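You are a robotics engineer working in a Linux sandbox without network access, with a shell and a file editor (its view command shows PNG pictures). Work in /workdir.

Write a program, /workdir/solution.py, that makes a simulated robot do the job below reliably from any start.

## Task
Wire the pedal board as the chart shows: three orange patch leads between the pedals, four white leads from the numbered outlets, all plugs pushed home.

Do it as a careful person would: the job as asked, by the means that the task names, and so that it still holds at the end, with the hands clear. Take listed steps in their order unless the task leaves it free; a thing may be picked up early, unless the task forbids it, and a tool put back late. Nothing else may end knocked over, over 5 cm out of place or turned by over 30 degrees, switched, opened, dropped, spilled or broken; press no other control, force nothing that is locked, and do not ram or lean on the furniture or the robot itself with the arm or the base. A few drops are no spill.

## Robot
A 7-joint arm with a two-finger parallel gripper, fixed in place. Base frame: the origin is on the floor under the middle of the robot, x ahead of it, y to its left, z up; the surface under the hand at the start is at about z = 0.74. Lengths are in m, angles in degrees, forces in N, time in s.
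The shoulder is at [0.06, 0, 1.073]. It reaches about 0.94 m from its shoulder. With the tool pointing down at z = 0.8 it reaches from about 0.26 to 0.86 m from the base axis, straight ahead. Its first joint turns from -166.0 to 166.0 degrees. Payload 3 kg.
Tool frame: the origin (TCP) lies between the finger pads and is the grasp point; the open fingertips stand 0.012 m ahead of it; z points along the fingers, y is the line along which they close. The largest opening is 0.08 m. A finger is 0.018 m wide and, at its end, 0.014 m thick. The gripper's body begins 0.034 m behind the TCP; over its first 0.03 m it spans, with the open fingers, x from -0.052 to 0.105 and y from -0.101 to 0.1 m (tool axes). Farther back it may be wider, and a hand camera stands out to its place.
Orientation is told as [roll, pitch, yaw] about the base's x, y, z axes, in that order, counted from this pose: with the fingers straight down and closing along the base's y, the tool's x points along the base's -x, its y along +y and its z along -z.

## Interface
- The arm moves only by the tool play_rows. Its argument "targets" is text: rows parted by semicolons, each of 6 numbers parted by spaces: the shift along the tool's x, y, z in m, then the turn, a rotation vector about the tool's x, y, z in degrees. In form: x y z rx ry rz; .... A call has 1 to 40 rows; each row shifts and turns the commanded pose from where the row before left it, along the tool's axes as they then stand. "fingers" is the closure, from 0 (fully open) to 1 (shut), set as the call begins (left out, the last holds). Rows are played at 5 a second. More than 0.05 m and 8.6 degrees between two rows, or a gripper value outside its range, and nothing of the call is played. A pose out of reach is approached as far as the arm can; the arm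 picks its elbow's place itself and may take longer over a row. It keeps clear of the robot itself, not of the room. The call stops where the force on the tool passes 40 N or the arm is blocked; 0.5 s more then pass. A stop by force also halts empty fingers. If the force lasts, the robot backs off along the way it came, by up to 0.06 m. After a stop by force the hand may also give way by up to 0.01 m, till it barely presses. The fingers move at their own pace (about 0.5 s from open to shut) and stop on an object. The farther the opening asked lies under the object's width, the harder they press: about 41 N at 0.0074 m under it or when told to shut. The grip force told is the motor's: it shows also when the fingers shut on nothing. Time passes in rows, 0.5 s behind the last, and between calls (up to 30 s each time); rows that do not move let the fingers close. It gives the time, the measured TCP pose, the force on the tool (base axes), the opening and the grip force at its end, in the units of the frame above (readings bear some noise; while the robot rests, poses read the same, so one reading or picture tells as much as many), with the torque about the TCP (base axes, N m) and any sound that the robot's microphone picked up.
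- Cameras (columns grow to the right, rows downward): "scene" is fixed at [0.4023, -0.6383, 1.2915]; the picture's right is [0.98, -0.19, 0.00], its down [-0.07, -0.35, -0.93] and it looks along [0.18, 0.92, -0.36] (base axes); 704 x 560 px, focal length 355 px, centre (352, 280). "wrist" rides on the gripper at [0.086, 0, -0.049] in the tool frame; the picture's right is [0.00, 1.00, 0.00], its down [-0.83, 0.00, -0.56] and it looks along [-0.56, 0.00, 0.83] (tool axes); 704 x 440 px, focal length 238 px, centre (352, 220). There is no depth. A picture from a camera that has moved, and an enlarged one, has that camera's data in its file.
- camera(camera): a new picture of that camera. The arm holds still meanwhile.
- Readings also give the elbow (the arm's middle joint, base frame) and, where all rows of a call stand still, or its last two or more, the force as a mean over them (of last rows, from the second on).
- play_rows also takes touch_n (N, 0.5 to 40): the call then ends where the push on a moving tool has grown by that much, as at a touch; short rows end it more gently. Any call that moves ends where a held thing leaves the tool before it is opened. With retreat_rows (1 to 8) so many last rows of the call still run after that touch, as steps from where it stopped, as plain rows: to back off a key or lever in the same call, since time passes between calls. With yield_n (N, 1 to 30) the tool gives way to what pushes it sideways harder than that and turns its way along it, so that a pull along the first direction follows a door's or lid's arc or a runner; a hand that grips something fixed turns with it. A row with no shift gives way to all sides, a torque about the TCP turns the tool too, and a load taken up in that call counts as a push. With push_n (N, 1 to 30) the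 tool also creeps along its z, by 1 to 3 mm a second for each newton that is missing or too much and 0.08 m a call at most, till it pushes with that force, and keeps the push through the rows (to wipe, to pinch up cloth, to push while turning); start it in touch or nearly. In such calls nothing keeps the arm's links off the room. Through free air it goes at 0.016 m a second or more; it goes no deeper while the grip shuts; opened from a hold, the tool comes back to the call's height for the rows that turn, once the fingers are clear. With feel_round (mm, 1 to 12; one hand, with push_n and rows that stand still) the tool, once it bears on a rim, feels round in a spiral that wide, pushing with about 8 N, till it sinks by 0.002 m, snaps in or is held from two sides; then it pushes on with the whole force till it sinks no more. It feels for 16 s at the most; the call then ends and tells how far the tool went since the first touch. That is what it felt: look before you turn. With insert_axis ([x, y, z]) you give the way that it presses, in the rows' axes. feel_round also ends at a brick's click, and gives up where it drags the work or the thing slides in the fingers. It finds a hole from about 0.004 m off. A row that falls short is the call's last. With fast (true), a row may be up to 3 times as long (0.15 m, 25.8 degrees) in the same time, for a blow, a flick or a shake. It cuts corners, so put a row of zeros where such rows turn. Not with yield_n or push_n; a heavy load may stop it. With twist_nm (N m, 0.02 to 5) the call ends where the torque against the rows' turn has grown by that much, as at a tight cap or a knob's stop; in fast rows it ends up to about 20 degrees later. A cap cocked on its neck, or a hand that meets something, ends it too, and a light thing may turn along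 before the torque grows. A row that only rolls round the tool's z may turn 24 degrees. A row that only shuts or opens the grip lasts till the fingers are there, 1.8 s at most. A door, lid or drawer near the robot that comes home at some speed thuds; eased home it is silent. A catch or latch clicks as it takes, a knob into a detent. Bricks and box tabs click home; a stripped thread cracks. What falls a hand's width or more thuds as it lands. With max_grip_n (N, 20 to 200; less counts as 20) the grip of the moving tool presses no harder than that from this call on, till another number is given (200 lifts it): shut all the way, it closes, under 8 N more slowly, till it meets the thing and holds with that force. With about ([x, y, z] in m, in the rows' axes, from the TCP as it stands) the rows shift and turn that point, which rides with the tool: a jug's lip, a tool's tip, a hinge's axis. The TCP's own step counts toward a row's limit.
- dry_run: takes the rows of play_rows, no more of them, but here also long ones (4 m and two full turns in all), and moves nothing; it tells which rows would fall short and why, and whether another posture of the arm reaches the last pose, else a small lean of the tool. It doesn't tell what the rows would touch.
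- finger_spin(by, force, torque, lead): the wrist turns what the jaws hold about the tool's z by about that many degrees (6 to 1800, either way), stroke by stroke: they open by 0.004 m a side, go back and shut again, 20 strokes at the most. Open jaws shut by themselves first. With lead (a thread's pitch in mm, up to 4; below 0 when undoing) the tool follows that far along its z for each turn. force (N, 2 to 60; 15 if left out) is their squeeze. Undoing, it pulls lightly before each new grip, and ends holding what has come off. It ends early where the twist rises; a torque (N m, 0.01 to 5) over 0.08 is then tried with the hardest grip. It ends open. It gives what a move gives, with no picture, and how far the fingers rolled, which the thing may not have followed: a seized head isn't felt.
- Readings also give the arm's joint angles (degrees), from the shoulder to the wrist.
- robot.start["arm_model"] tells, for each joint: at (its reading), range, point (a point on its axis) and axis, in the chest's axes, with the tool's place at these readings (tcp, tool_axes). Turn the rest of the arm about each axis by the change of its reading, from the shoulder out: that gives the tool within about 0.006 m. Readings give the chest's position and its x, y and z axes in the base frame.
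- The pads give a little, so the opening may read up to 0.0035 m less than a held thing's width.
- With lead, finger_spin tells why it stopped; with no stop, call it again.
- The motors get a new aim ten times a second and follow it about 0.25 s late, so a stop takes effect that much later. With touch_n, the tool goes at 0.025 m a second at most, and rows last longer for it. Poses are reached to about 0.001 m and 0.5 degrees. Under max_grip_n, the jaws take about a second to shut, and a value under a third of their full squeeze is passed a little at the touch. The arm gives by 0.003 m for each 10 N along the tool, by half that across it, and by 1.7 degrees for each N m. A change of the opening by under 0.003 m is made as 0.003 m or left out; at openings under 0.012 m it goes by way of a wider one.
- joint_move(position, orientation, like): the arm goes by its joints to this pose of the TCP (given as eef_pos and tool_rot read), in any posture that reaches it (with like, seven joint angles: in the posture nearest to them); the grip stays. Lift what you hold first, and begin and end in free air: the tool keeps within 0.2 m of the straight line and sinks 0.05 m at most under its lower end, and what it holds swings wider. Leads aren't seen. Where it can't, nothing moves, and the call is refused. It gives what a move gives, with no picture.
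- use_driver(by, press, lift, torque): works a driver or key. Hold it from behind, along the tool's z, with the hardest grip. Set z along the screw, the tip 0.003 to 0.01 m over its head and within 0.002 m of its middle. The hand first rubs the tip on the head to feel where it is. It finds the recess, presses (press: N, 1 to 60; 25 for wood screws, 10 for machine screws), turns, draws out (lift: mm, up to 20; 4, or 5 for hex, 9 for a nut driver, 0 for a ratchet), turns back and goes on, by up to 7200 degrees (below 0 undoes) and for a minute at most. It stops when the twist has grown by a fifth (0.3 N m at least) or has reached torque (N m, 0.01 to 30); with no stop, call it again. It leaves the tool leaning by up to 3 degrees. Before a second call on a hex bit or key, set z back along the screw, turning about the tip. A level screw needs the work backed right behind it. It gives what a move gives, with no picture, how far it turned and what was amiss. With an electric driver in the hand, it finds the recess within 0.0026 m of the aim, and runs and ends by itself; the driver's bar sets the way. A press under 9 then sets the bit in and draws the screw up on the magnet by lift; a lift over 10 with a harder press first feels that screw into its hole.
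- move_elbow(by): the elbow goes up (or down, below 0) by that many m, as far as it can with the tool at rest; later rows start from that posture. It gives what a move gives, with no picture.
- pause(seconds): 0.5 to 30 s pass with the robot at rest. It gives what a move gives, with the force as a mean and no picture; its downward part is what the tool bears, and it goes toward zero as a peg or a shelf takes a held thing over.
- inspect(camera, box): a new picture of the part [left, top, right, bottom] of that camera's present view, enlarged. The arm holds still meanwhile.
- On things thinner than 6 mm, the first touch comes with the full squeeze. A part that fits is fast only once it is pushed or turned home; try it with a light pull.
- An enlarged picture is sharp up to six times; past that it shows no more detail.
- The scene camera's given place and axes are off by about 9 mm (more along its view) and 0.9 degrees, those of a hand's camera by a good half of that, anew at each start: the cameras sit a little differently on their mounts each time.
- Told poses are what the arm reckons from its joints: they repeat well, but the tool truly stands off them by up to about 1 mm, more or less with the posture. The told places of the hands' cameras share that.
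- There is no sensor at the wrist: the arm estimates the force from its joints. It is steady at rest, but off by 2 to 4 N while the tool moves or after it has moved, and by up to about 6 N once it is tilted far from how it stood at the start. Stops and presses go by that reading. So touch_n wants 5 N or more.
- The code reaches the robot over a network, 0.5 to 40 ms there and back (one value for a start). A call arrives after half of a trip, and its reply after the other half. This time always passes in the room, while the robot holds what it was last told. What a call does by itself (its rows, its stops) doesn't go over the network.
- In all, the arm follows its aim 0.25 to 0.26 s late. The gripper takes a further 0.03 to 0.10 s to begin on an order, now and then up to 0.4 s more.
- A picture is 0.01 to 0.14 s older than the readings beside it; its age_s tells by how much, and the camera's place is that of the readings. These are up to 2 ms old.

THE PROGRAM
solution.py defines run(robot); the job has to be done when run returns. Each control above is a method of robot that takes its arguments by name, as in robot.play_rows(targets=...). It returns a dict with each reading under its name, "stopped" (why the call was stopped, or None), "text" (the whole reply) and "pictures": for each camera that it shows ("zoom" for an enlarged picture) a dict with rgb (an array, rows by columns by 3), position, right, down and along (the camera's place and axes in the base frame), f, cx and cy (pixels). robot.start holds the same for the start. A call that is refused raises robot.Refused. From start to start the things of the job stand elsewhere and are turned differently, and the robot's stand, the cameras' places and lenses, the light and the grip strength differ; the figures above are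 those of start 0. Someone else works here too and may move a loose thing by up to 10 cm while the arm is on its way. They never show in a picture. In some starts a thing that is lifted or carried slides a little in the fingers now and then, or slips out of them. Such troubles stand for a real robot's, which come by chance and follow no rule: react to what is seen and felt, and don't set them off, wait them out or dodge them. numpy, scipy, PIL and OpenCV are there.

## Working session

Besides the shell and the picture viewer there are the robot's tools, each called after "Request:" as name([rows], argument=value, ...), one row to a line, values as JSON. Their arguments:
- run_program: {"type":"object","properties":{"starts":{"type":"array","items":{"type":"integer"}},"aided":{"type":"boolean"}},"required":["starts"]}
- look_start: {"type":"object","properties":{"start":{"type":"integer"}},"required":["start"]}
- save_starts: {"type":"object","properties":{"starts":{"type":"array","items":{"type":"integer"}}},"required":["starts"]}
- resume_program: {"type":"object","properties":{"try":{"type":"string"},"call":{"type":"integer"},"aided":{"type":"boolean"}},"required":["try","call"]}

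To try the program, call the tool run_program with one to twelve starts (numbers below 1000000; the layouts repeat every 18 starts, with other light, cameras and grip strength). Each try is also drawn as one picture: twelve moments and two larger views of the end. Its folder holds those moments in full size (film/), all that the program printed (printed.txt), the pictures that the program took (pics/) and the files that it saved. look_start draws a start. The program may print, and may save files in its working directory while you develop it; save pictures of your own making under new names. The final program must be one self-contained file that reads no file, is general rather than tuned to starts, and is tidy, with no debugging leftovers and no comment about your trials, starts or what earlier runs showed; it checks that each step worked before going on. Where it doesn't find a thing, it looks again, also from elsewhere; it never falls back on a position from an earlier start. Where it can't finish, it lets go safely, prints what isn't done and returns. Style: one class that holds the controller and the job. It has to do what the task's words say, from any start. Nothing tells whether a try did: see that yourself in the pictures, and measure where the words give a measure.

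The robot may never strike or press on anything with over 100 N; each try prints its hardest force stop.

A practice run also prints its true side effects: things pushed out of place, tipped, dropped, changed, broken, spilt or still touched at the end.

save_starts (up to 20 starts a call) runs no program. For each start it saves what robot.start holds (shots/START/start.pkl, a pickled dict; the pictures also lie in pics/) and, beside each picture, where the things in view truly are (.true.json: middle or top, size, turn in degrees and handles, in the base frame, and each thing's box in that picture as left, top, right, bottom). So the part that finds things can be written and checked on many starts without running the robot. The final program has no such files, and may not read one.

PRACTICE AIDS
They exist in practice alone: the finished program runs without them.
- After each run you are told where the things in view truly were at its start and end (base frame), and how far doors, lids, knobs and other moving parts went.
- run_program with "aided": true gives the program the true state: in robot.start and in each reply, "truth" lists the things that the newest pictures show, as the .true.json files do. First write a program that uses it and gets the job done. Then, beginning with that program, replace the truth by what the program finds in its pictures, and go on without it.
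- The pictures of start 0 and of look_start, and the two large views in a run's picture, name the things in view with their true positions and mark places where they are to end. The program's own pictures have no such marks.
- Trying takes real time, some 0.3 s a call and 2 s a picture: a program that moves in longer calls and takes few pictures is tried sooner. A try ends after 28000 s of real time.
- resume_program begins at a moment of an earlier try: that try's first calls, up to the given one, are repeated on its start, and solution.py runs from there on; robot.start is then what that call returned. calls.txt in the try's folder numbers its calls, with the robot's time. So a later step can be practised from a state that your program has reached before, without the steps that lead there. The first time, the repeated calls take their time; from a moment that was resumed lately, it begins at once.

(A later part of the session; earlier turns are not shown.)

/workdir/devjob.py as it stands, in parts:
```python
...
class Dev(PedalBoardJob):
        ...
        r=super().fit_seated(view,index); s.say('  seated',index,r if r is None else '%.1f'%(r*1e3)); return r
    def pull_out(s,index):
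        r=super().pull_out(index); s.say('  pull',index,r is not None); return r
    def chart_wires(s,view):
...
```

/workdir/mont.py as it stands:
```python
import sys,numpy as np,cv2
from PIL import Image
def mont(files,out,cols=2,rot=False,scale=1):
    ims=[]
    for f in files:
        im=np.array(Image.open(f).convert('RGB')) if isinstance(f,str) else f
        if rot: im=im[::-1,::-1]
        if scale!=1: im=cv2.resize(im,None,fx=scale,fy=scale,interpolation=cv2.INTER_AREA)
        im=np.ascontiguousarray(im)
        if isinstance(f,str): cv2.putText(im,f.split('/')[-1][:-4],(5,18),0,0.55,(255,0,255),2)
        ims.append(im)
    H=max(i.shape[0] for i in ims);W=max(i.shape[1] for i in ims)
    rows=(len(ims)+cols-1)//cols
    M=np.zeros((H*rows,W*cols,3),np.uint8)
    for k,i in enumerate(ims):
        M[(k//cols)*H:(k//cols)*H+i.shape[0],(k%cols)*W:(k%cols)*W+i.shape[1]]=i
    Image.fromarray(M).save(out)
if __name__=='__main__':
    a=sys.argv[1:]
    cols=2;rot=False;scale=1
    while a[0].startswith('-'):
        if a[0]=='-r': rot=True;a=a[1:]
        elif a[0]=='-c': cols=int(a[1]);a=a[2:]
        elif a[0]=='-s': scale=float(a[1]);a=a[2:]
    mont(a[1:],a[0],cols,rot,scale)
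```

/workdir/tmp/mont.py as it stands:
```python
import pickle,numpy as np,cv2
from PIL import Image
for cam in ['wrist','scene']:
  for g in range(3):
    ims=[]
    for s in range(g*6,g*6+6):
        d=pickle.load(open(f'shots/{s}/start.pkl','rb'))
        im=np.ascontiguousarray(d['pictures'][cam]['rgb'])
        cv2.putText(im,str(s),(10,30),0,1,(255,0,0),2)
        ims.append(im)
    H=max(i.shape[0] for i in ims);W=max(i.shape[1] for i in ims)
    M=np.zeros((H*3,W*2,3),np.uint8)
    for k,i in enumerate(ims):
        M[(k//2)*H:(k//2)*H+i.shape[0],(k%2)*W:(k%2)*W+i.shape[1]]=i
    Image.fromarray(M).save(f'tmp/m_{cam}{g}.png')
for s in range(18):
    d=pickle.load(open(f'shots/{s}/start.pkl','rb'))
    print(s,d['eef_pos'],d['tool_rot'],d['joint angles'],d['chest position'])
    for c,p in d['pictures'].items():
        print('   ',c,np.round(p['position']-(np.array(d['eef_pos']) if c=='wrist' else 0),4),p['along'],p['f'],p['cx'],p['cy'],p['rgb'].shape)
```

```bash
cd /workdir && cat src/60_plug.py src/70_job.py
```

```text
    # ------------------------------------------------------------------ plugging in

    def carry(self, held, *poses):
        """Moves with a plug in the hand and tells whether it has come along freely."""
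        return self.holding(held.kind) and self.ease(*poses) and self.holding(held.kind)

    def sight(self, held, index):
        """Measures the plug in the hand and, if it shows, the socket."""
        position, axes = self.pose()
        view = self.shoot_at(position + axes @ (held.at - [0.01, 0, 0]), 3.2)
        pixel = self.spot_socket(view, index, 0.0035)
        return self.fit_held(view, held), None if pixel is None else cast(view, pixel, SOCKETS[index], UP)

    def fit_to_push(self, held, index):
        """Whether the plug's pose in the hand is known and leaves the hand room at the socket."""
        axes = self.socket_attitude(index, held.lean)
        position = self.seated(index).at - axes @ held.at
        return held.match > 0.36 and -16 < held.lean < 36 and self.headroom(position - 0.002 * INTO, axes, 0.012) > -0.002

    def line_up(self, held, index):
        """Brings a plug before a socket and measures both; returns how it is held and the socket's place, or None."""
        shape = PLUGS[held.kind]
        side = 1 if self.pose()[0][0] > SOCKET_X[index] else -1
        for aside, back in ((0.012 * side, 0.1), (-0.012 * side, 0.115)):
            if not self.carry(held, (np.array([SOCKET_X[index] + aside, -back - shape.half, CARRY_Z]), attitude())):
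                return None
            held, socket = self.sight(held, index)
            if socket is not None and self.fit_to_push(held, index):
                break
        else:
            if not self.attempts["take", index] or not self.fit_to_push(held, index):
                return None
            socket = SOCKETS[index]
        level = self.socket_attitude(index, held.lean)
        near = socket - (shape.tip + 0.025) * INTO - level @ held.at
        if not self.carry(held, (np.r_[near[:2], CARRY_Z - 0.008] - 0.012 * INTO, level), (near, level)):
            return None
        again, nearer = self.sight(held, index)
        if np.linalg.norm(again.at - held.at) < 0.002 and abs(again.lean - held.lean) < 2:
            again.at, again.lean = (again.at + held.at) / 2, (again.lean + held.lean) / 2
        return (again, socket if nearer is None else nearer) if self.fit_to_push(again, index) else None

    def feed(self, position, axes, limit):
        """Moves toward the board by touch; tells whether the way was free."""
        for _ in range(3):
            if self.move((position, axes), touch_n=limit) or self.force()[1] < -7:
                break
        return self.force()[1] > -7

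    def press(self, position, axes, overruns):
        """Presses toward the board, step by step past a place, until a plug snaps; then eases off."""
        for overrun in overruns:
            self.move((position + overrun * INTO, axes), touch_n=38)
            if self.snapped or self.force()[1] < -37:
                break
        self.move((np.array([position[0], self.pose()[0][1] - 0.0005, position[2]]), axes))

    def shove(self, index, socket, axes):
        """With the fingers loosely round a plug in its socket, grips its boot and presses its body from behind.
        Tells whether there is a plug."""
        shape = PLUGS[SOCKET_KINDS[index]]
        behind = socket - 2 * shape.half * INTO - axes @ [-FINGER_HALF_WIDTH, 0, 0.007]
        behind[1] -= 0.005 * max(axes[1, 2], 0)
        self.travel((behind - 0.008 * INTO, axes))
        out = self.fit_seated(self.shoot_at(socket - 0.015 * INTO, 3.2), index)
        if out is None:
            return False
        self.move((behind - (socket[1] + out + 0.004) * INTO, axes))
        self.set_opening(0.0035)
        self.press(behind, axes, np.arange(0.002, 0.0141, 0.003))
        self.set_opening(2 * shape.radius + 0.005)
        return True

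    def push_in(self, held, index, socket):
        """Feeds a plug into its socket and pushes until it snaps; tells whether it found the hole."""
        shape = PLUGS[held.kind]
        pin = shape.tip - shape.half
        axes = self.socket_attitude(index, held.lean)
        mouth = socket - shape.tip * INTO - axes @ held.at
        self.snapped = False
        if self.feed(mouth - 0.004 * INTO, axes, 8):
            mouth = mouth - 0.7 * (self.pose()[0] - self.aimed()[0]) * [1, 0, 1]
            self.feed(mouth + (0.004 + 0.3 * pin) * INTO, axes, 11)
        if self.pose()[0][1] < mouth[1] + 0.002 and not self.snapped:
            return False
        self.press(mouth + pin * INTO, axes, (0.003, 0.006, 0.008))
        self.set_opening(2 * shape.radius + 0.005)
        for _ in range(2):
            if not self.snapped and not self.shove(index, socket, axes):
                return True
        self.filled.add(index)
        if self.snapped:
            self.home.add(index)
        return True

    def insert(self, held, index):
        """Pushes the plug that is in the hand into a socket, or else puts it back; tells whether it is in."""
        for up in (0, 0, 0.0012, -0.0012):
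            lined = self.line_up(held, index)
            if lined is None:
                break
            held, socket = lined
            if self.push_in(held, index, socket + up * UP):
                self.rise()
                return index in self.filled
            position, axes = self.aimed()
            self.move((position - 0.025 * INTO, axes))
        self.put_down(held.kind, *self.source)
        return False

    def plug_in(self, plug, index):
        """Takes a plug from the bench and pushes it into a socket; tells whether it is in."""
        held = self.take(plug, index)
        slipped = held is not None and not self.holding(held.kind)
        if held is not None and self.insert(held, index):
            vars(plug).update(vars(self.seated(index)))
            return True
        self.attempts["take", index] += not slipped
        return False

    def bare_place(self, index):
        """A bare place on the bench, well behind a socket."""
        places = grid(np.arange(-0.3, 0.301, 0.01), np.arange(-0.22, -0.15, 0.01), [0])
        under = self.on_map(self.bench, np.maximum(self.bench.covered, ~self.bench.top),
                            places[:, None] + grid(np.linspace(-0.03, 0.03, 15), np.linspace(-0.03, 0.04, 15), [0]), 1)
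        wish = np.array([1.2 * SOCKET_X[index], -0.2, 0])
        return places[np.argmin(under.mean(1) + np.linalg.norm(places - wish, axis=1))]

    def pull_out(self, index, out=0.0):
        """Draws a plug that stands out by that much out of its socket; returns how it is held, or None."""
        plug = self.seated(index)
        shape = PLUGS[plug.kind]
        lean = next((lean for lean in range(0, 16, 3) if self.stretch(plug.at, self.socket_attitude(index, lean)) < MAX_STRETCH), 15)
        axes = self.socket_attitude(index, lean)
        held = Record(kind=plug.kind, at=np.array([0, 0, 0.006]), lean=lean)
        position = plug.at - out * INTO - axes @ held.at
        self.travel((position + 0.1 * UP, axes), (position + 0.06 * UP, axes), opening=2 * shape.radius + 0.006)
        if self.land(position, axes) and self.grip(plug.kind):
            for back in (0.004, 0.008, 0.012, shape.tip - shape.half + 0.02):
                self.move((position - back * INTO, axes), touch_n=38)
        if not self.holding(plug.kind):
            self.let_go()
            return None
        self.filled.discard(index)
        self.home.discard(index)
        self.source = self.standing(self.bare_place(index), 0, lean)
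        return held

    def lay_back(self, index):
        """Pulls a plug out and lays it down farther back, which draws its lead away from the board."""
        held = self.pull_out(index)
        if held is not None:
            self.put_down(held.kind, *self.source)

    def stands_out(self, indices):
        """How far the plugs in some neighbouring sockets stand out, with None for each that isn't there.
        Those that don't look home get a second and a third look."""
        outs, middle = dict.fromkeys(indices), SOCKET_X[indices].mean()
        for aside, back in ((0, 0.04), (0.025, 0.03), (-0.025, 0.05)):
            doubtful = [index for index, out in outs.items() if out is None or out > SEATED_WITHIN]
            if doubtful:
                self.travel((np.array([middle + aside, -back, 0.13]), attitude()), opening=FULL_OPENING)
                view = self.shoot_at(np.array([middle, -0.02, SOCKET_Z]), 2.2)
                for index in doubtful:
                    seen = [out for out in (outs[index], self.fit_seated(view, index)) if out is not None]
                    outs[index] = min(seen, default=None)
        return outs

    def check_seats(self, indices):
        """Looks at the plugs in some sockets and puts those in anew that aren't home; tells whether all were."""
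        faults = {}
        for group in np.array_split(np.arange(16), 4):
            group = [index for index in group if index in indices]
            if group:
                faults.update({index: out for index, out in self.stands_out(group).items()
                               if out is None or out > SEATED_WITHIN or index not in self.home})
        for index, out in faults.items():
            self.home.discard(index)
            if out is None:
                self.filled.discard(index)
                continue
            held = self.pull_out(index, max(out, 0))
            if held is not None:
                self.insert(held, index)
        return not faults
    # ------------------------------------------------------------------ choosing the order

    @staticmethod
    def lie(ends, cord=None):
        """Points along a lead with these plugs, as (x, y, how much they hinder a grasp, extra room that they need).
        Unless its cord is given, that is taken to be the hairpin into which it springs."""
        shape = PLUGS[ends[0].kind]
        ways = np.array([direction(end.heading)[:2] for end in ends])
        boots = np.array([end.at[:2] for end in ends]) - shape.boot * ways
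        if cord is None:
            chord = boots[1] - boots[0]
            back = unit(chord[::-1] * [1, -1])
            bend = boots.mean(0) - back * np.sign(back @ ways.sum(0)) * np.sqrt(max(0.16 ** 2 - chord @ chord / 4, 0))
            share = np.linspace(0, 1, 18)[:, None]
            cord = np.vstack([boot + (share * share - share) * 0.12 * way + share * share * (bend - boot)
                              for boot, way in zip(boots, ways)])
        fixed = any(end.socket is not None for end in ends)
        parts = [(cord[:, :2], 6 if fixed else 2.5, 0)]
        for end, way in zip(ends, ways):
            body = end.at[:2] + np.linspace(-shape.boot, shape.tip, 7)[:, None] * way
            parts.append((body, 4, 0.004) if end.socket is None else (body, 14, 0.02))
        return np.vstack([np.column_stack([points, np.tile(rest, (len(points), 1))]) for points, *rest in parts])

    @staticmethod
    def hindrance(plug, line, blur):
        """What it costs to grasp a plug next to a lead."""
        x, y = direction(plug.heading)[:2]
        along, sideways = np.abs(np.array([[x, y], [y, -x]]) @ (line[:, :2] - plug.at[:2]).T)
        gaps = np.hypot(np.maximum(along - 0.01, 0), np.maximum(sideways - 0.012 - line[:, 3], 0))
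        return float((line[:, 2] * np.exp(-(gaps / blur) ** 2)).max())

    def landing(self, plug, other, index):
        """Where a lead's other plug comes to lie when its first goes into a socket: the springy cord pushes it
        aside and ahead, and turns it away from that socket."""
        side, back = np.sign(other.at[0] - plug.at[0]), -plug.at[1] - 0.075
        spread = 0.075 + 0.35 * back if plug.kind == "patch" else np.clip(0.05 + 0.55 * back, 0.04, 0.1)
        apart = side * (other.at[0] - SOCKET_X[index])
        push = 0.012 * np.logaddexp(0, (spread - apart) / 0.012) - max(apart - 0.28, 0)
        at = other.at + [side * push, min(max(push, 0), -0.045 - other.at[1]), 0]
        veer = min(250 * (apart + push) - 350 * at[1] - 19, 85)
        return Record(kind=plug.kind, at=at, heading=-side * veer, socket=None)

    def outermost(self, x):
        """Whether a plug that lies there is out of the way of all wires."""
        used = SOCKET_X[np.ravel(self.wires)]
        return not used.min() - 0.025 < x < used.max() + 0.025

    def scripts(self, lead, wire):
        """The ways to make a wire of a lead, each a list of steps."""
        made = self.lie([self.seated(index) for index in wire])

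        def last_step(plug, other, index, blur):
            return Record(plug=plug, other=other, index=index, fee=0, after=made, blur=blur,
                          wait=0.05 if self.outermost(plug.at[0]) else 1.2)

        scripts = []
        for (plug, other), (first, second) in itertools.product((lead.ends, lead.ends[::-1]), (wire, wire[::-1])):
            if plug.socket == first:
                scripts.append([last_step(other, plug, second, 0.01)])
            elif plug.socket is None and other.socket is None:
                side, lands = np.sign(other.at[0] - plug.at[0]), self.landing(plug, other, first)
                closing = side * (SOCKET_X[first] - plug.at[0])
                ahead = lands.at + np.outer([-0.02, 0, 0.02], direction(lands.heading))
                fee = 130 * max(closing - 0.01, 0) + 20 * abs(closing) + 2 * ((first == wire[0]) != (side > 0))
                fee += 8 * (1 - self.on_map(self.bench, self.bench.top.astype(np.float32), ahead).mean())
                fee += max(HEADINGS[0] + 10 - lands.heading, 0) / 5 + 6 * self.attempts["lay back", second]
                scripts.append([Record(plug=plug, other=other, index=first, fee=fee, blur=0.01, wait=0,
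                                       after=self.lie([self.seated(first), lands])), last_step(lands, None, second, 0.018)])
        return scripts

    def remedy(self, step):
        """The cheapest way to go about a step right now, and its cost."""
        plug, begun = step.plug, step.other.socket is not None
        costs = {"take": 10, "tug": 13 if begun else 17, "lay back": 19 if begun else np.inf}
        if plug.match > 0:
            costs["take"] = self.plan_grasp(plug, self.clutter(self.bench, plug), step.index).cost + 20 * max(0.65 - plug.match, 0)
        return min((cost + 5 * self.attempts[what, step.index], what) for what, cost in costs.items())

    def next_step(self):
        """Anneals an order of all that is left in which few plugs get buried; returns its first step, or None."""
        made = [self.lie([self.seated(index) for index in wire], np.vstack([self.arches[index] for index in wire]))
                for wire in self.wires if self.filled.issuperset(wire)]
        lines = [self.lie(lead.ends, lead.ends[0].cord if lead.trace < 40 else None) for lead in self.leads]
        options = [{wire: self.scripts(lead, wire) for wire in self.wires if SOCKET_KINDS[wire[0]] == lead.kind
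                    and self.filled.intersection(wire) == {end.socket for end in lead.ends} - {None}} for lead in self.leads]
        known = {}

        def once(function, *things):
            key = (function, *map(id, things))
            if key not in known:
                known[key] = function(*things)
            return known[key]

        def beside(step, line):
            return self.hindrance(step.plug, line, step.blur)

        def beside_made(step):
            return sum(beside(step, line) for line in made)

        def total(order, picks):
            left, lying, cost = [list(options[number][wire][way]) for number, (wire, way) in enumerate(picks)], list(lines), 0
            for place, number in enumerate(order):
                step, lying[number] = left[number].pop(0), None
                cost += step.fee + sum(steps[0].wait for other, steps in enumerate(left) if steps and other != number)
                if place == 0:
                    cost += once(self.remedy, step)[0]
                else:
                    cost += 1 + once(beside_made, step) + sum(once(beside, step, line) for line in lying if line is not None)
                lying[number] = step.after
            return cost

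        def vary(order, picks):
            order, picks, number = list(order), list(picks), random.integers(len(picks))
            chance = random.random()
            if chance < 0.5:
                wire = list(options[number])[random.integers(len(options[number]))]
                picks = [(picks[number][0], random.integers(4)) if old == wire else (old, way) for old, way in picks]
                picks[number] = wire, random.integers(len(options[number][wire]))
            if chance > 0.7:
                order.insert(random.integers(len(order)), order.pop(random.integers(len(order))))
            elif chance > 0.35:
                rest = [other for other in order if other != number]
                place = random.integers(len(rest) + 1)
                order = rest[:place] + [number] * order.count(number) + rest[place:]
            return order, picks

        if not self.leads:
            return None
        random, picks = np.random.default_rng(0), []
        for wires in options:
            picks.append((next(wire for wire in wires if wire not in dict(picks)), 0))
        plan = [number for number, (wire, _) in enumerate(picks) for _ in options[number][wire][0]], picks
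        cost = total(*plan)
        best = cost, plan
        for heat in np.tile(np.geomspace(4, 0.1, 250 * len(plan[0])), 4):
            trial = vary(*plan)
            trial_cost = total(*trial)
            if trial_cost < cost + heat * random.exponential():
                cost, plan = trial_cost, trial
                best = min(best, (cost, plan))
        order, picks = best[1]
        step = options[order[0]][picks[order[0]][0]][picks[order[0]][1]][0]
        step.cost, step.what = once(self.remedy, step)
        return step

    # ------------------------------------------------------------------ the job

    def do_step(self, step):
        """Carries out a step and tells whether a plug went in."""
        if step.what == "take":
            return self.plug_in(step.plug, step.index)
        if step.what == "tug":
            self.tug(step.plug, step.other, step.index)
        else:
            self.lay_back(step.other.socket)
        self.attempts[step.what, step.index] += 1
        self.attempts["take", step.index] = min(self.attempts["take", step.index], 1)
        return False

    def wire_board(self):
        """Makes all wires; returns what stood in the way, or None once every plug has been seen to be home."""
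        if not any(self.survey_board() for _ in range(3)):
            return "the pedal board was not found"
        if not self.read_chart():
            return "the chart could not be read"
        latest = None
        while self.setbacks < MAX_SETBACKS:
            if not self.look_over((0, 0.12, -0.12)[self.setbacks % 3]):
                return "the pedal board was lost from view"
            untraced = any(latest in wire for wire in self.wires if self.filled.issuperset(wire) and wire not in self.traced)
            if untraced and self.attempts["trace", latest] < 3:
                self.attempts["trace", latest] += 1
                if self.attempts["trace", latest] == 3:
                    self.lay_back(latest)
            elif len(self.filled) == 2 * len(self.wires):
                if self.check_seats(self.filled):
                    return None
            else:
                step = self.next_step()
                if step is not None and self.do_step(step):
                    latest = step.index
                    if latest in self.home or self.check_seats({latest}):
                        continue
            self.setbacks += 1
        return "too many attempts failed"

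    def withdraw(self):
        """Lays down what the hand may still hold and takes the open hand clear of the board."""
        kind = next((kind for kind in PLUGS if self.holding(kind)), None)
        if kind is not None and self.source is not None and self.pose()[0][2] > 0.06:
            self.put_down(kind, *self.source)
        else:
            self.let_go()
        if self.names is not None:
            self.get_clear()
            self.look_down(OVERVIEW, -22, opening=FULL_OPENING)

    def run(self):
        try:
            trouble = self.wire_board()
        except self.robot.Refused as refusal:
            trouble = f"the robot refused a move ({refusal})"
            self.aim = self.measured_in_base()
        self.withdraw()
        print("All plugs are home." if trouble is None else f"Not done: {trouble}.")
        for wire in self.wires:
            state = "not wired" if not self.home.issuperset(wire) else "wired" if wire in self.traced else "cord not confirmed"
            print(f"{SOCKET_NAMES[wire[0]]} to {SOCKET_NAMES[wire[1]]}: {state}")


def run(robot):
    PedalBoardJob(robot).run()
```

```bash
cd /workdir && sed -i 's/def pull_out(s,index):/def pull_out(s,index,*a):/; s/r=super().pull_out(index); s.say/r=super().pull_out(index,*a); s.say/' devjob.py && grep -n pull_out devjob.py && cat overs.py && python3 overs.py 0.46 4 017_start79:all && ls runs
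```

```text
76:    def pull_out(s,index,*a):
77:        r=super().pull_out(index,*a); s.say('  pull',index,r is not None); return r
import sys,re; sys.path.insert(0,'/workdir')
from off import *
def overs(run):
    d=sorted(glob.glob(f'/workdir/runs/*{run}'))[-1]; L=open(d+'/log.txt').read()
    return [int(x) for x in re.findall(r'OVER s(\d+)',L)]
def bench_of(run,n):
    V=[load(run,i)[1] for i in (n,n+1,n+2)]; j=load(run,n)[0]
    return j,j.map_bench(V,(0,-0.2),(0.84,0.44),0.001)
if __name__=='__main__':
    ims=[]; sc=float(sys.argv[1]); cols=int(sys.argv[2])
    for a in sys.argv[3:]:
        run,ks=a.split(':'); O=overs(run)
        for k in (range(len(O)) if ks=='all' else eval('['+ks+']')):
            j,v=load(run,O[k]); im=ortho(v,z=0.005,box=(-.38,.38,-.35,0.04))
            im=np.clip(im*(125/np.median(im[60:300,100:660])),0,255).astype(np.uint8)
            im=cv2.resize(im,None,fx=sc,fy=sc,interpolation=cv2.INTER_AREA); cv2.putText(im,'%s #%d s%d'%(run[9:],k,O[k]),(4,im.shape[0]-6),0,0.45,(255,255,0),1); ims.append(im)
    mont(ims,'/workdir/tmp/a.png',cols)
002_start1
003_start0
004_start0
005_start0
006_start10
006_start14
006_start6
006_start8
007_start0
007_start10
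007_start14
007_start8
007_start9
008_start10
008_start14
008_start18
008_start26
008_start32
008_start44
008_start6
008_start8
009_start10
009_start14
009_start26
009_start32
009_start6
009_start8
010_start54
010_start55
010_start56
010_start57
010_start58
010_start59
010_start60
010_start61
010_start62
010_start65
010_start68
010_start71
011_start73
011_start74
011_start75
012_start76
012_start78
013_start77
014_start77
015_start77
016_start77
017_start77
017_start79
017_start80
017_start81
017_start82
017_start83
```

View /workdir/tmp/a.png

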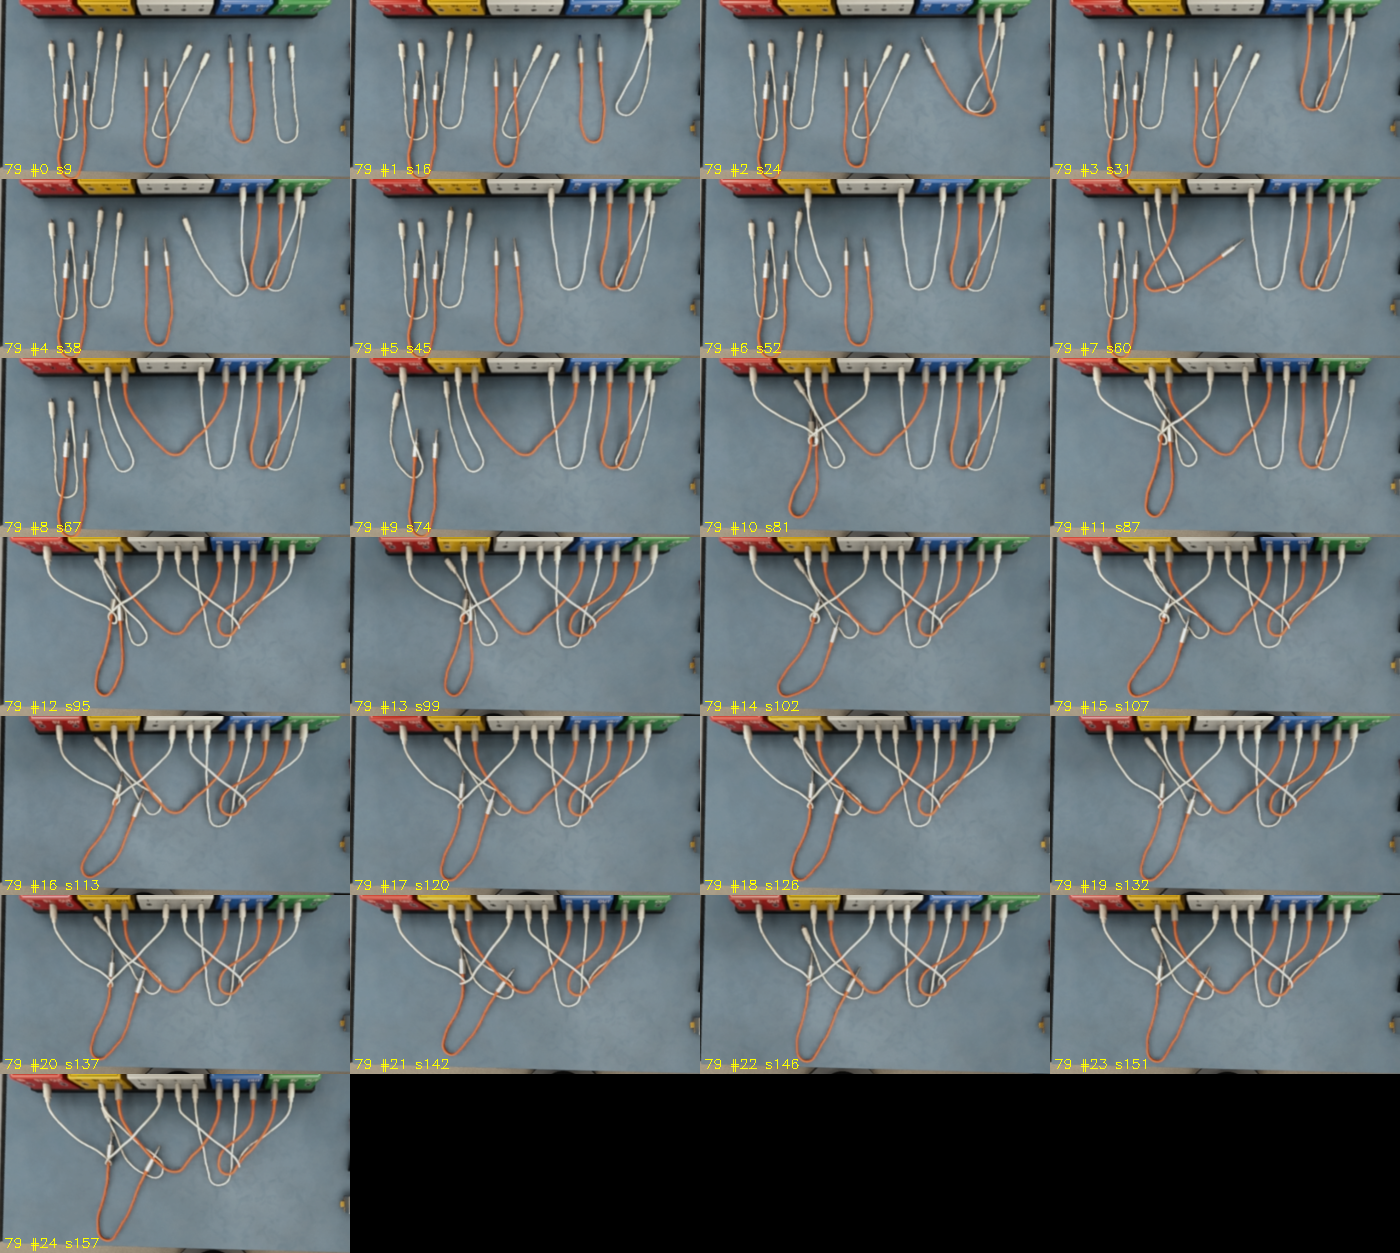

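```bash
cd /workdir && python3 overs.py 0.46 4 017_start80:all
```

```text
(no output)
```

View /workdir/tmp/a.png

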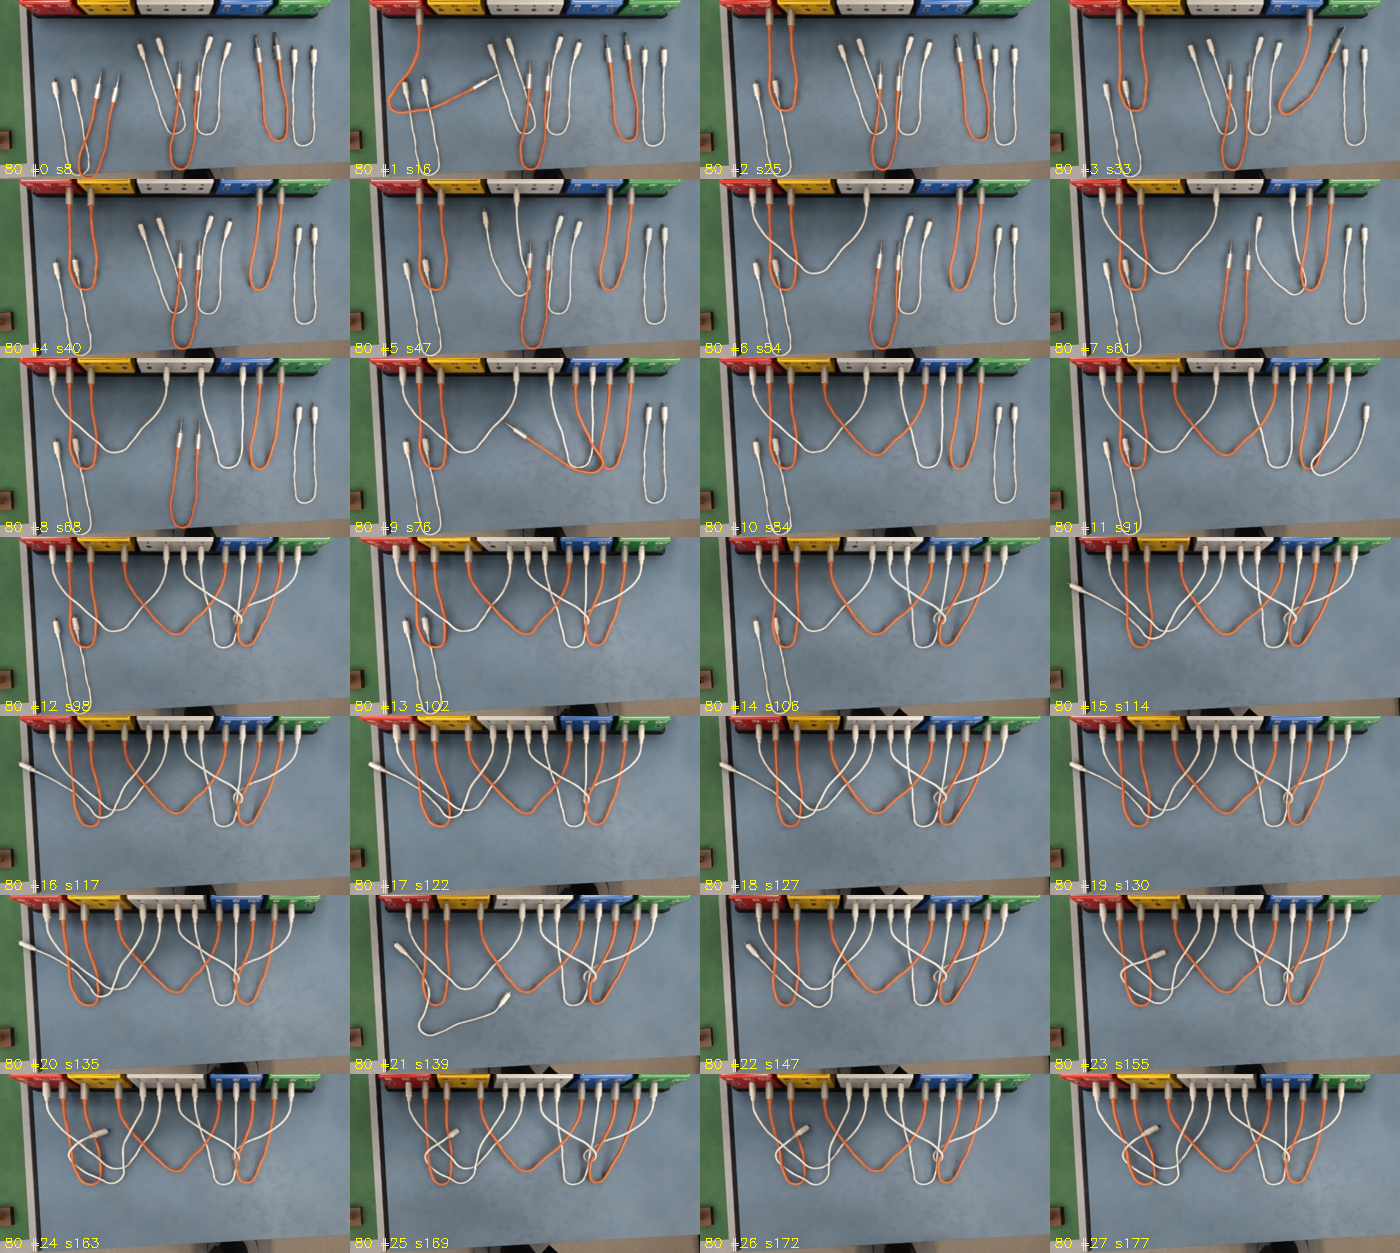

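```bash
cd /workdir && awk '/^OVER s147/,/^DONE/' runs/017_start80/log.txt | cut -c1-210 | head -120
```

```text
OVER s147 po(-269,-78,5.5|43 m0.99)-S6:8 
STEP take po(-269,-78,5.5|43 m0.99) -> 4 cost 6.1 s150 cpu 0.2
    [look_close] t740 n7 at [-308.6  -17.5  137.4] err [ 0.7  0.2 -0.8] 0.2 F [-1.  1.  0.] gap 16.5 q4 64 r10
    shot 150 look_close
  close po(-268,-79,5.5|41 m1.00)
  plan cost 0.6 lean 12 skew 0 slide 0 open 19 back 12
    [take] t743 n7 at [-265.3  -80.9   78.3] err [ 0.3  0.6 -0.6] 0.2 F [ 0.  3. -1.] gap 19.5 q4 108 r4
    shot 151 take
  lying po(-269,-79,4.6|42,0 m0.62)
  plan cost 1.0 lean 15 skew 0 slide 0 open 19 back 12
    [land] t744 n2 at [-266.   -81.7   61.8] err [-0.   0.3 -0.2] 0.2 F [-0.  3.  1.] gap 19.5 q4 108 r3
    [land] t747 n1 at [-266.   -82.    14.2] err [-0.1 -0.1 -0. ] 0.3 F [-0.  2.  1.] gap 19.5 q4 106 {'touch_n': 9} r11
    [grip] t748 n1 at [-265.9  -82.1   14.1] err [ 0.  -0.2 -0.1] 0.3 F [-0.  2.  1.] gap 9.5 q4 106 r8
    [draw_out] t749 n1 at [-257.7  -90.3   18.7] err [ 0.1  0.5 -0.5] 0.3 F [-1.  2. -2.] gap 9.5 q4 108 {'touch_n': 6} r10
    [draw_out] t751 n2 at [-257.5  -90.2   74.4] err [ 0.4  0.6 -0.6] 0.3 F [-2.  1. -1.] gap 9.5 q4 112 {'touch_n': 6} r27
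    [draw_out] t752 n2 at [-257.7  -90.3   74.2] err [ 0.2  0.5 -0.8] 0.3 F [-1.  1. -1.] gap 9.5 q4 112 r4
  take held(-1.9,-0.0,10.4 lean 14.7 m0.00) gap 9.5
    [line_up] t757 n6 at [-144.5 -113.2   74.5] err [-0.5  0.1 -0.5] 0.3 F [-0.  3.  0.] gap 9.5 q4 122 {'touch_n': 6} r54
    [line_up] t758 n2 at [-143.8 -113.    74.5] err [ 0.2  0.2 -0.5] 0.3 F [-0.  2.  1.] gap 9.5 q4 122 r5
    shot 152 sight
  sight held(-2.4,-0.0,10.3 lean 15.0 m0.67) [0.1, 1.3, 0.0]
    [line_up] t761 n2 at [-132.   -63.3   66.6] err [-0.1  0.1 -0.4] 0.1 F [-0.  1. -0.] gap 9.5 q4 122 {'touch_n': 6} r30
    [line_up] t762 n1 at [-131.5  -51.2   52.4] err [ 0.5  0.2 -0.1] 0.1 F [0. 0. 0.] gap 9.5 q4 119 {'touch_n': 6} r12
    [line_up] t763 n2 at [-131.6  -51.5   52.4] err [ 0.3 -0.1 -0.1] 0.1 F [1. 0. 0.] gap 9.5 q4 119 r5
    shot 153 sight
  sight held(-5.6,0.2,8.1 lean -0.0 m0.55) [-0.2, 3.4, 0.0]
  lined ('held(-5.6,0.2,8.1 lean -0.0 m0.55)', [-0.2, 3.4, 0.0])
    [feed] t765 n2 at [-131.4  -29.2   51. ] err [ 0.5 -0.2 -0.3] 0.3 F [ 1. -1. -0.] gap 9.5 q4 107 {'touch_n': 8} r16
    [feed] t766 n1 at [-132.1  -21.7   51.3] err [ 0.2 -3.6 -0.2] 0.3 F [ 1. -2. -0.] gap 9.5 q4 105 {'touch_n': 11} stopped in row 1: the force on the tool changed by as much a r13
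    [feed] t767 n1 at [-132.1  -21.7   51.3] err [ 0.2 -3.6 -0.2] 0.3 F [ 1. -2. -1.] gap 9.5 q4 105 {'touch_n': 11} stopped in row 1: the force on the tool changed by as much a r7
    [feed] t768 n1 at [-132.5  -21.7   51. ] err [-0.2 -3.6 -0.5] 0.3 F [ 1. -1. -1.] gap 9.5 q4 105 {'touch_n': 11} stopped in row 1: the force on the tool changed by as much a r7
    [press] t769 n1 at [-132.9  -20.8   50.5] err [-0.6 -8.3 -1. ] 1.0 F [  5. -24.   6.] gap 9.7 q4 104 {'touch_n': 38} r5
    [press] t770 n1 at [-132.7  -16.7   50. ] err [-0.4 -7.2 -1.5] 0.9 F [  5. -20.   4.] gap 9.2 q4 103 {'touch_n': 38} r8
    [press] t771 n1 at [-132.8  -15.    50.1] err [-0.4 -7.6 -1.4] 0.9 F [  5. -20.   4.] gap 9.2 q4 103 {'touch_n': 38} r7
    [press] t772 n1 at [-131.7  -15.2   51.1] err [ 0.7  0.4 -0.4] 0.1 F [ 1.  0. -1.] gap 9.2 q4 104 r7
    [push_in] t773 n1 at [-131.9  -15.1   51.5] err [0.4 0.4 0. ] 0.2 F [ 1.  1. -1.] gap 16.3 q4 104 r8
    [shove] t774 n2 at [-132.5  -39.7   49.6] err [-0.3  0.4 -0.6] 0.2 F [ 1.  2. -0.] gap 16.3 q4 109 r2
    shot 154 shove
  seated 4 None
  push True NOT HOME EMPTY
    [rise] t775 n3 at [-131.7  -39.5   99.2] err [ 0.5  0.6 -0.8] 0.2 F [-0. -0. -0.] gap 16.3 q4 111 r3
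RESULT 4 False t 775 real 3314
    [get_clear] t782 n4 at [-132.2 -120.4  239.3] err [-0.  -0.4 -0.7] 0.2 F [ 1.  2. -2.] gap 16.3 q4 124 {'touch_n': 6} r12
    [get_clear] t783 n2 at [-132.3 -120.2  239.2] err [-0.1 -0.2 -0.8] 0.2 F [ 1.  2. -2.] gap 16.3 q4 124 r2
    [look_over] t784 n5 at [  -0.8 -109.   322. ] err [-0.8 -0.3 -0.4] 0.4 F [-0.  2. -1.] gap 16.3 q4 110 r3
    shot 155 look_over
    shot 156 look_over
    shot 157 look_over
OVER s155 po(-143,-89,5.5|-67 m1.00)-S6:14 
STEP take po(-143,-89,5.5|-67 m1.00) -> 4 cost 14.4 s158 cpu 1.8
    [look_close] t790 n6 at [-103.1  -18.6  130.3] err [ 0.1 -0.4 -0.1] 0.4 F [ 1.  2. -1.] gap 16.3 q4 97 r10
    shot 158 look_close
  close po(-142,-91,5.5|-58 m1.00)
  plan cost 4.0 lean 6 skew 24 slide 0 open 29 back 12 ENTRY [ 5. -0.]
    [take] t795 n6 at [-144.   -92.3   78.3] err [0.2 0.3 0.1] 0.4 F [-1.  1. -1.] gap 29.3 q4 121 r8
    shot 159 take
  lying po(-141,-90,6.9|-57,-5 m0.33)
  plan cost 2.5 lean 15 skew 12 slide 0 open 23 back 12
    [land] t799 n3 at [-141.1  -89.9   61.9] err [ 0.4  0.9 -0.1] 0.3 F [1. 0. 1.] gap 23.2 q4 119 r5
    [land] t801 n1 at [-140.9  -90.7   14.5] err [0.6 0.  0. ] 0.3 F [1. 1. 2.] gap 23.2 q4 117 {'touch_n': 9} r23
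    [grip] t802 n1 at [-140.8  -90.7   14.3] err [ 0.7  0.  -0.2] 0.2 F [0. 1. 1.] gap 10.3 q4 117 r10
    [draw_out] t803 n1 at [-149.1  -99.1   19.5] err [0.8 0.2 0. ] 0.2 F [ 2.  3. -2.] gap 10.3 q4 118 {'touch_n': 6} r12
    [draw_out] t806 n2 at [-149.7  -99.1   73.9] err [ 0.2  0.2 -1.1] 0.3 F [ 0.  3. -2.] gap 10.0 q4 120 {'touch_n': 6} r29
    [draw_out] t807 n2 at [-149.7  -99.1   74. ] err [ 0.2  0.2 -1. ] 0.3 F [ 0.  2. -2.] gap 10.3 q4 120 r5
  take held(0.9,0.0,7.7 lean 19.7 m0.00) gap 10.3
    [line_up] t809 n6 at [-143.3 -112.8   74.5] err [ 0.7  0.4 -0.5] 0.4 F [-0.  2. -1.] gap 10.0 q4 123 {'touch_n': 6} r18
    [line_up] t810 n2 at [-143.3 -112.8   74.4] err [ 0.7  0.4 -0.6] 0.1 F [-1.  2. -1.] gap 10.0 q4 123 r7
    shot 160 sight
  sight held(-1.8,0.4,2.5 lean 46.4 m0.60) [-0.1, 1.4, 0.0]
    [line_up] t812 n1 at [-119.6 -127.6   74.1] err [ 0.4  0.7 -0.9] 0.1 F [-1.  2.  1.] gap 10.0 q4 128 {'touch_n': 6} r16
    [line_up] t812 n2 at [-119.7 -127.7   73.9] err [ 0.3  0.5 -1.1] 0.1 F [-1.  1.  1.] gap 10.0 q4 128 r3
    shot 161 sight
  sight held(-2.2,0.2,2.0 lean 46.4 m0.56) None
  lined None
    [put_down] t815 n8 at [-150.8  -97.8   75.4] err [ 0.2 -0.4  0.4] 0.3 F [ 1.  0. -0.] gap 10.0 q4 120 r23
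    [land] t816 n2 at [-151.2  -97.2   62.4] err [-0.3  0.1  0.4] 0.2 F [ 0.  1. -1.] gap 10.0 q4 119 r7
    [land] t818 n1 at [-151.9  -96.1   22.1] err [-1.   1.3  5.6] 0.8 F [2. 3. 4.] gap 10.3 q4 118 {'touch_n': 9} stopped in row 1: the force on the tool changed by as much a r25
    [let_go] t819 n1 at [-150.6  -97.1   21.6] err [ 0.3  0.2 -0.5] 0.1 F [1. 0. 3.] gap 20.0 q4 118 r7
    [rise] t820 n3 at [-150.6  -97.3   99. ] err [ 0.3 -0.  -1. ] 0.2 F [-0.  1. -1.] gap 20.3 q4 120 r6
RESULT 4 False t 820 real 3565
    [get_clear] t826 n3 at [-150.7 -120.1  239.3] err [ 0.2 -0.1 -0.7] 0.2 F [0. 1. 0.] gap 20.3 q4 122 {'touch_n': 6} r8
    [get_clear] t827 n2 at [-150.9 -120.   239.3] err [ 0.1 -0.  -0.7] 0.2 F [ 0.  2. -0.] gap 20.3 q4 122 r2
    [look_over] t830 n8 at [  -0.6 -108.9  322.1] err [-0.6 -0.3 -0.3] 0.1 F [-0. -0.  0.] gap 20.3 q4 110 r3
    shot 162 look_over
    [look_over] t831 n4 at [ 119.9 -108.9  322.3] err [-0.1 -0.3 -0.1] 0.1 F [0. 2. 0.] gap 20.3 q4 115 r2
    shot 163 look_over
    shot 164 look_over
    shot 165 look_over
OVER s163 po(-161,-87,5.5|-69 m1.00)-S6:14 
STEP take po(-161,-87,5.5|-69 m1.00) -> 4 cost 21.0 s166 cpu 3.0
    [look_close] t839 n9 at [-161.9  -17.2  129.5] err [-0.5 -0.4 -0.9] 0.2 F [ 1.  1. -0.] gap 20.3 q4 88 r10
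    shot 166 look_close
  close po(-153,-92,5.5|-40 m0.91)
  plan cost 14.5 lean 0 skew 36 slide 0 open 37 back 12 ENTRY [20.  5.]
    [take] t846 n4 at [-158.4  -98.2   77. ] err [-0.2 -0.4 -0.3] 0.3 F [1. 1. 2.] gap 36.2 q4 119 r8
    shot 167 take
  lying po(-153,-90,4.6|-40,4 m0.17)
  plan cost 15.3 lean 0 skew 36 slide 0 open 37 back 12 ENTRY [20.  5.]
  take None gap 36.2
RESULT 4 False t 846 real 3623
    [look_over] t856 n8 at [  -1.1 -109.5  322.3] err [-1.1 -0.9 -0.1] 0.2 F [1. 2. 0.] gap 36.2 q4 110 r15
    shot 168 look_over
    [look_over] t858 n4 at [-120.  -108.   321.5] err [ 0.   0.6 -0.9] 0.5 F [2. 0. 0.] gap 36.2 q4 99 r2
    shot 169 look_over
    shot 170 look_over
    shot 171 look_over
OVER s169 po(-156,-89,5.5|-54 m0.92)-S6:11 
STEP tug po(-156,-89,5.5|-54 m0.92) -> 4 cost 23.0 s172 cpu 3.8
  tug cost 1.1 from [-205. -123.   12.] -54 to [-292. -147.   12.] -67
    [tug] t890 n10 at [-204.4 -123.8   71.3] err [ 0.8 -0.4 -1. ] 0.3 F [0. 2. 1.] gap 14.3 q4 117 r49
    [land] t891 n2 at [-224.4 -128.2   71.8] err [ 0.8  0.2 -0.5] 0.1 F [ 1.  2. -0.] gap 2.2 q4 115 r3
    [land] t892 n2 at [-224.6 -127.6   61.9] err [ 0.5  0.8 -0.1] 0.1 F [0. 1. 0.] gap 2.2 q4 115 r2
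    [land] t894 n1 at [-224.3 -128.2   26.3] err [ 0.8  0.3 -0. ] 0.1 F [-0.  1.  0.] gap 2.2 q4 113 {'touch_n': 9} r14
    [land] t895 n1 at [-204.4 -123.    26.8] err [0.7 0.5 0.5] 0.1 F [-1.  1. -1.] gap 2.2 q4 116 {'touch_n': 9} r15
    [land] t896 n1 at [-204.6 -123.    26.1] err [ 0.6  0.5 -0.2] 0.1 F [-1.  1. -0.] gap 14.3 q4 116 r9
    [land] t898 n1 at [-204.9 -121.8   15.4] err [0.3 1.7 3.1] 0.1 F [-1.  1.  3.] gap 14.3 q4 115 {'touch_n': 9} stopped in row 1: the force on the tool changed by as much a r21
    [tug] t899 n1 at [-204.  -122.9   15.3] err [ 1.1  0.5 -0.1] 0.1 F [0. 1. 4.] gap 2.7 q4 115 r9
    [tug] t903 n3 at [-291.8 -146.    24.9] err [ 0.3  0.8 -1.4] 0.4 F [1. 1. 1.] gap 2.5 q4 105 {'touch_n': 6} r31
    [tug] t904 n1 at [-291.6 -146.4   16.8] err [ 0.5  0.3 -0.5] 0.2 F [0. 1. 1.] gap 2.5 q4 105 r2
    [tug] t905 n1 at [-291.7 -146.3   16.5] err [ 0.4  0.4 -0.8] 0.2 F [0. 1. 0.] gap 14.5 q4 105 r2
```

```bash
cd /workdir && cat tmp/v.py && cat off.py && python3 tmp/v.py 0.66 3 017_start80:151,152,153,154,159,160
```

```text
import sys; sys.path.insert(0,'/workdir')
from off import *
# usage: v.py scale cols run:i,j ...
sc=float(sys.argv[1]); cols=int(sys.argv[2]); ims=[]
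for a in sys.argv[3:]:
    run,ks=a.split(':')
    for k in eval('['+ks+']'):
        j,v=load(run,k); im=cv2.resize(v.rgb,None,fx=sc*704/v.rgb.shape[1],fy=sc*704/v.rgb.shape[1],interpolation=cv2.INTER_AREA)
        cv2.putText(im,'%s s%d %s'%(run[9:],k,j.who),(4,im.shape[0]-6),0,0.45,(255,255,0),1); ims.append(im)
mont(ims,'/workdir/tmp/a.png',cols)
import sys; sys.path.insert(0,'/workdir')
from devjob import *
from mont import mont
from PIL import Image
import glob,os
_start=pickle.load(open('/workdir/shots/0/start.pkl','rb'))
class Off(PedalBoardJob):
    harm=8
    def say(s,*a): print(*a)
def load(run,i,cls=Off):
    f=glob.glob(f'/workdir/runs/*{run}/s{i:03d}.pkl'); f.sort()
    rec=pickle.load(open(f[-1],'rb'))
    j=cls(Record(start=_start)); j.board=rec['board']; j.mount=rec['mount']; j.reading=rec['reading']; j.aim=j.measured_in_base()
    j.__dict__.update(pickle.loads(rec['state']))
    j.who=rec['who']
    return j,j.view_of(rec['picture'])
def ortho(v,z=0.004,cell=0.001,box=(-.38,.38,-.38,0.0),im=None):
    return rectify(v,v.rgb if im is None else im,np.array([box[0],box[3],z]),cell*ALONG,-cell*INTO,(int((box[1]-box[0])/cell),int((box[3]-box[2])/cell)))
def draw_plug(j,v,im,kind,at,axis,held=False,col=(0,255,0),scale=1):
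    pts,_,_=j.outline(kind,held); s=unit(np.cross(axis,v.at-at)); F=np.stack([axis,np.cross(s,axis),s])
    for p in project(v,at+pts@F): cv2.circle(im,(int(round(((p[0]+.5)*scale-.5)*16)),int(round(((p[1]+.5)*scale-.5)*16))),20,col,-1,cv2.LINE_AA,4)
def held_pose(j,h):
    p,R=j.pose(); a=np.radians(h.lean); return p+R@h.at,R@np.array([-np.cos(a),np.radians(getattr(h,'skew',0)),np.sin(a)])
def axis_of(pl):
    a=np.radians(pl.pitch); return direction(np.float64(pl.heading))*np.cos(a)+UP*np.sin(a)
def crop(im,c,w,h):
    return cv2.getRectSubPix(im,(w,h),(float(c[0]),float(c[1])))
def show(b,plugs=(),scale=1,txt=True):
    im=np.clip((b.image-8)*120/np.median(b.image[...,2]),0,255).astype(np.uint8)
    if scale!=1: im=cv2.resize(im,None,fx=scale,fy=scale)
    px=lambda p: tuple(int(round(t)) for t in (p[:2]-b.corner[:2])*[1,-1]/b.cell*scale)
    for k,p in enumerate(plugs):
        g=PLUGS[p.kind]; d=direction(np.float64(p.heading)); c=(255,0,255) if p.kind=='patch' else (0,200,0)
        cv2.line(im,px(p.at),px(p.at+g.tip*d),c,1); cv2.circle(im,px(p.at),2,c,-1)
        if txt: cv2.putText(im,'%s'%(getattr(p,'label',None) or '%.2f'%p.match),px(p.at+[0.006,0,0]),0,0.4,(255,255,0),1)
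    return im
def truth_plugs(j,run,i):
    f=sorted(glob.glob(f'/workdir/runs/*{run}/s{i:03d}.pkl'))[-1]; rec=pickle.load(open(f,'rb'))
    return [(t['name'].split()[0],j.to_board(np.array(t['centre']),np.eye(3))[0],wrap(t['yaw']-180-j.board[3]),t.get('tilt')) for t in rec.get('truth',[]) if 'plug' in t['name']]
```

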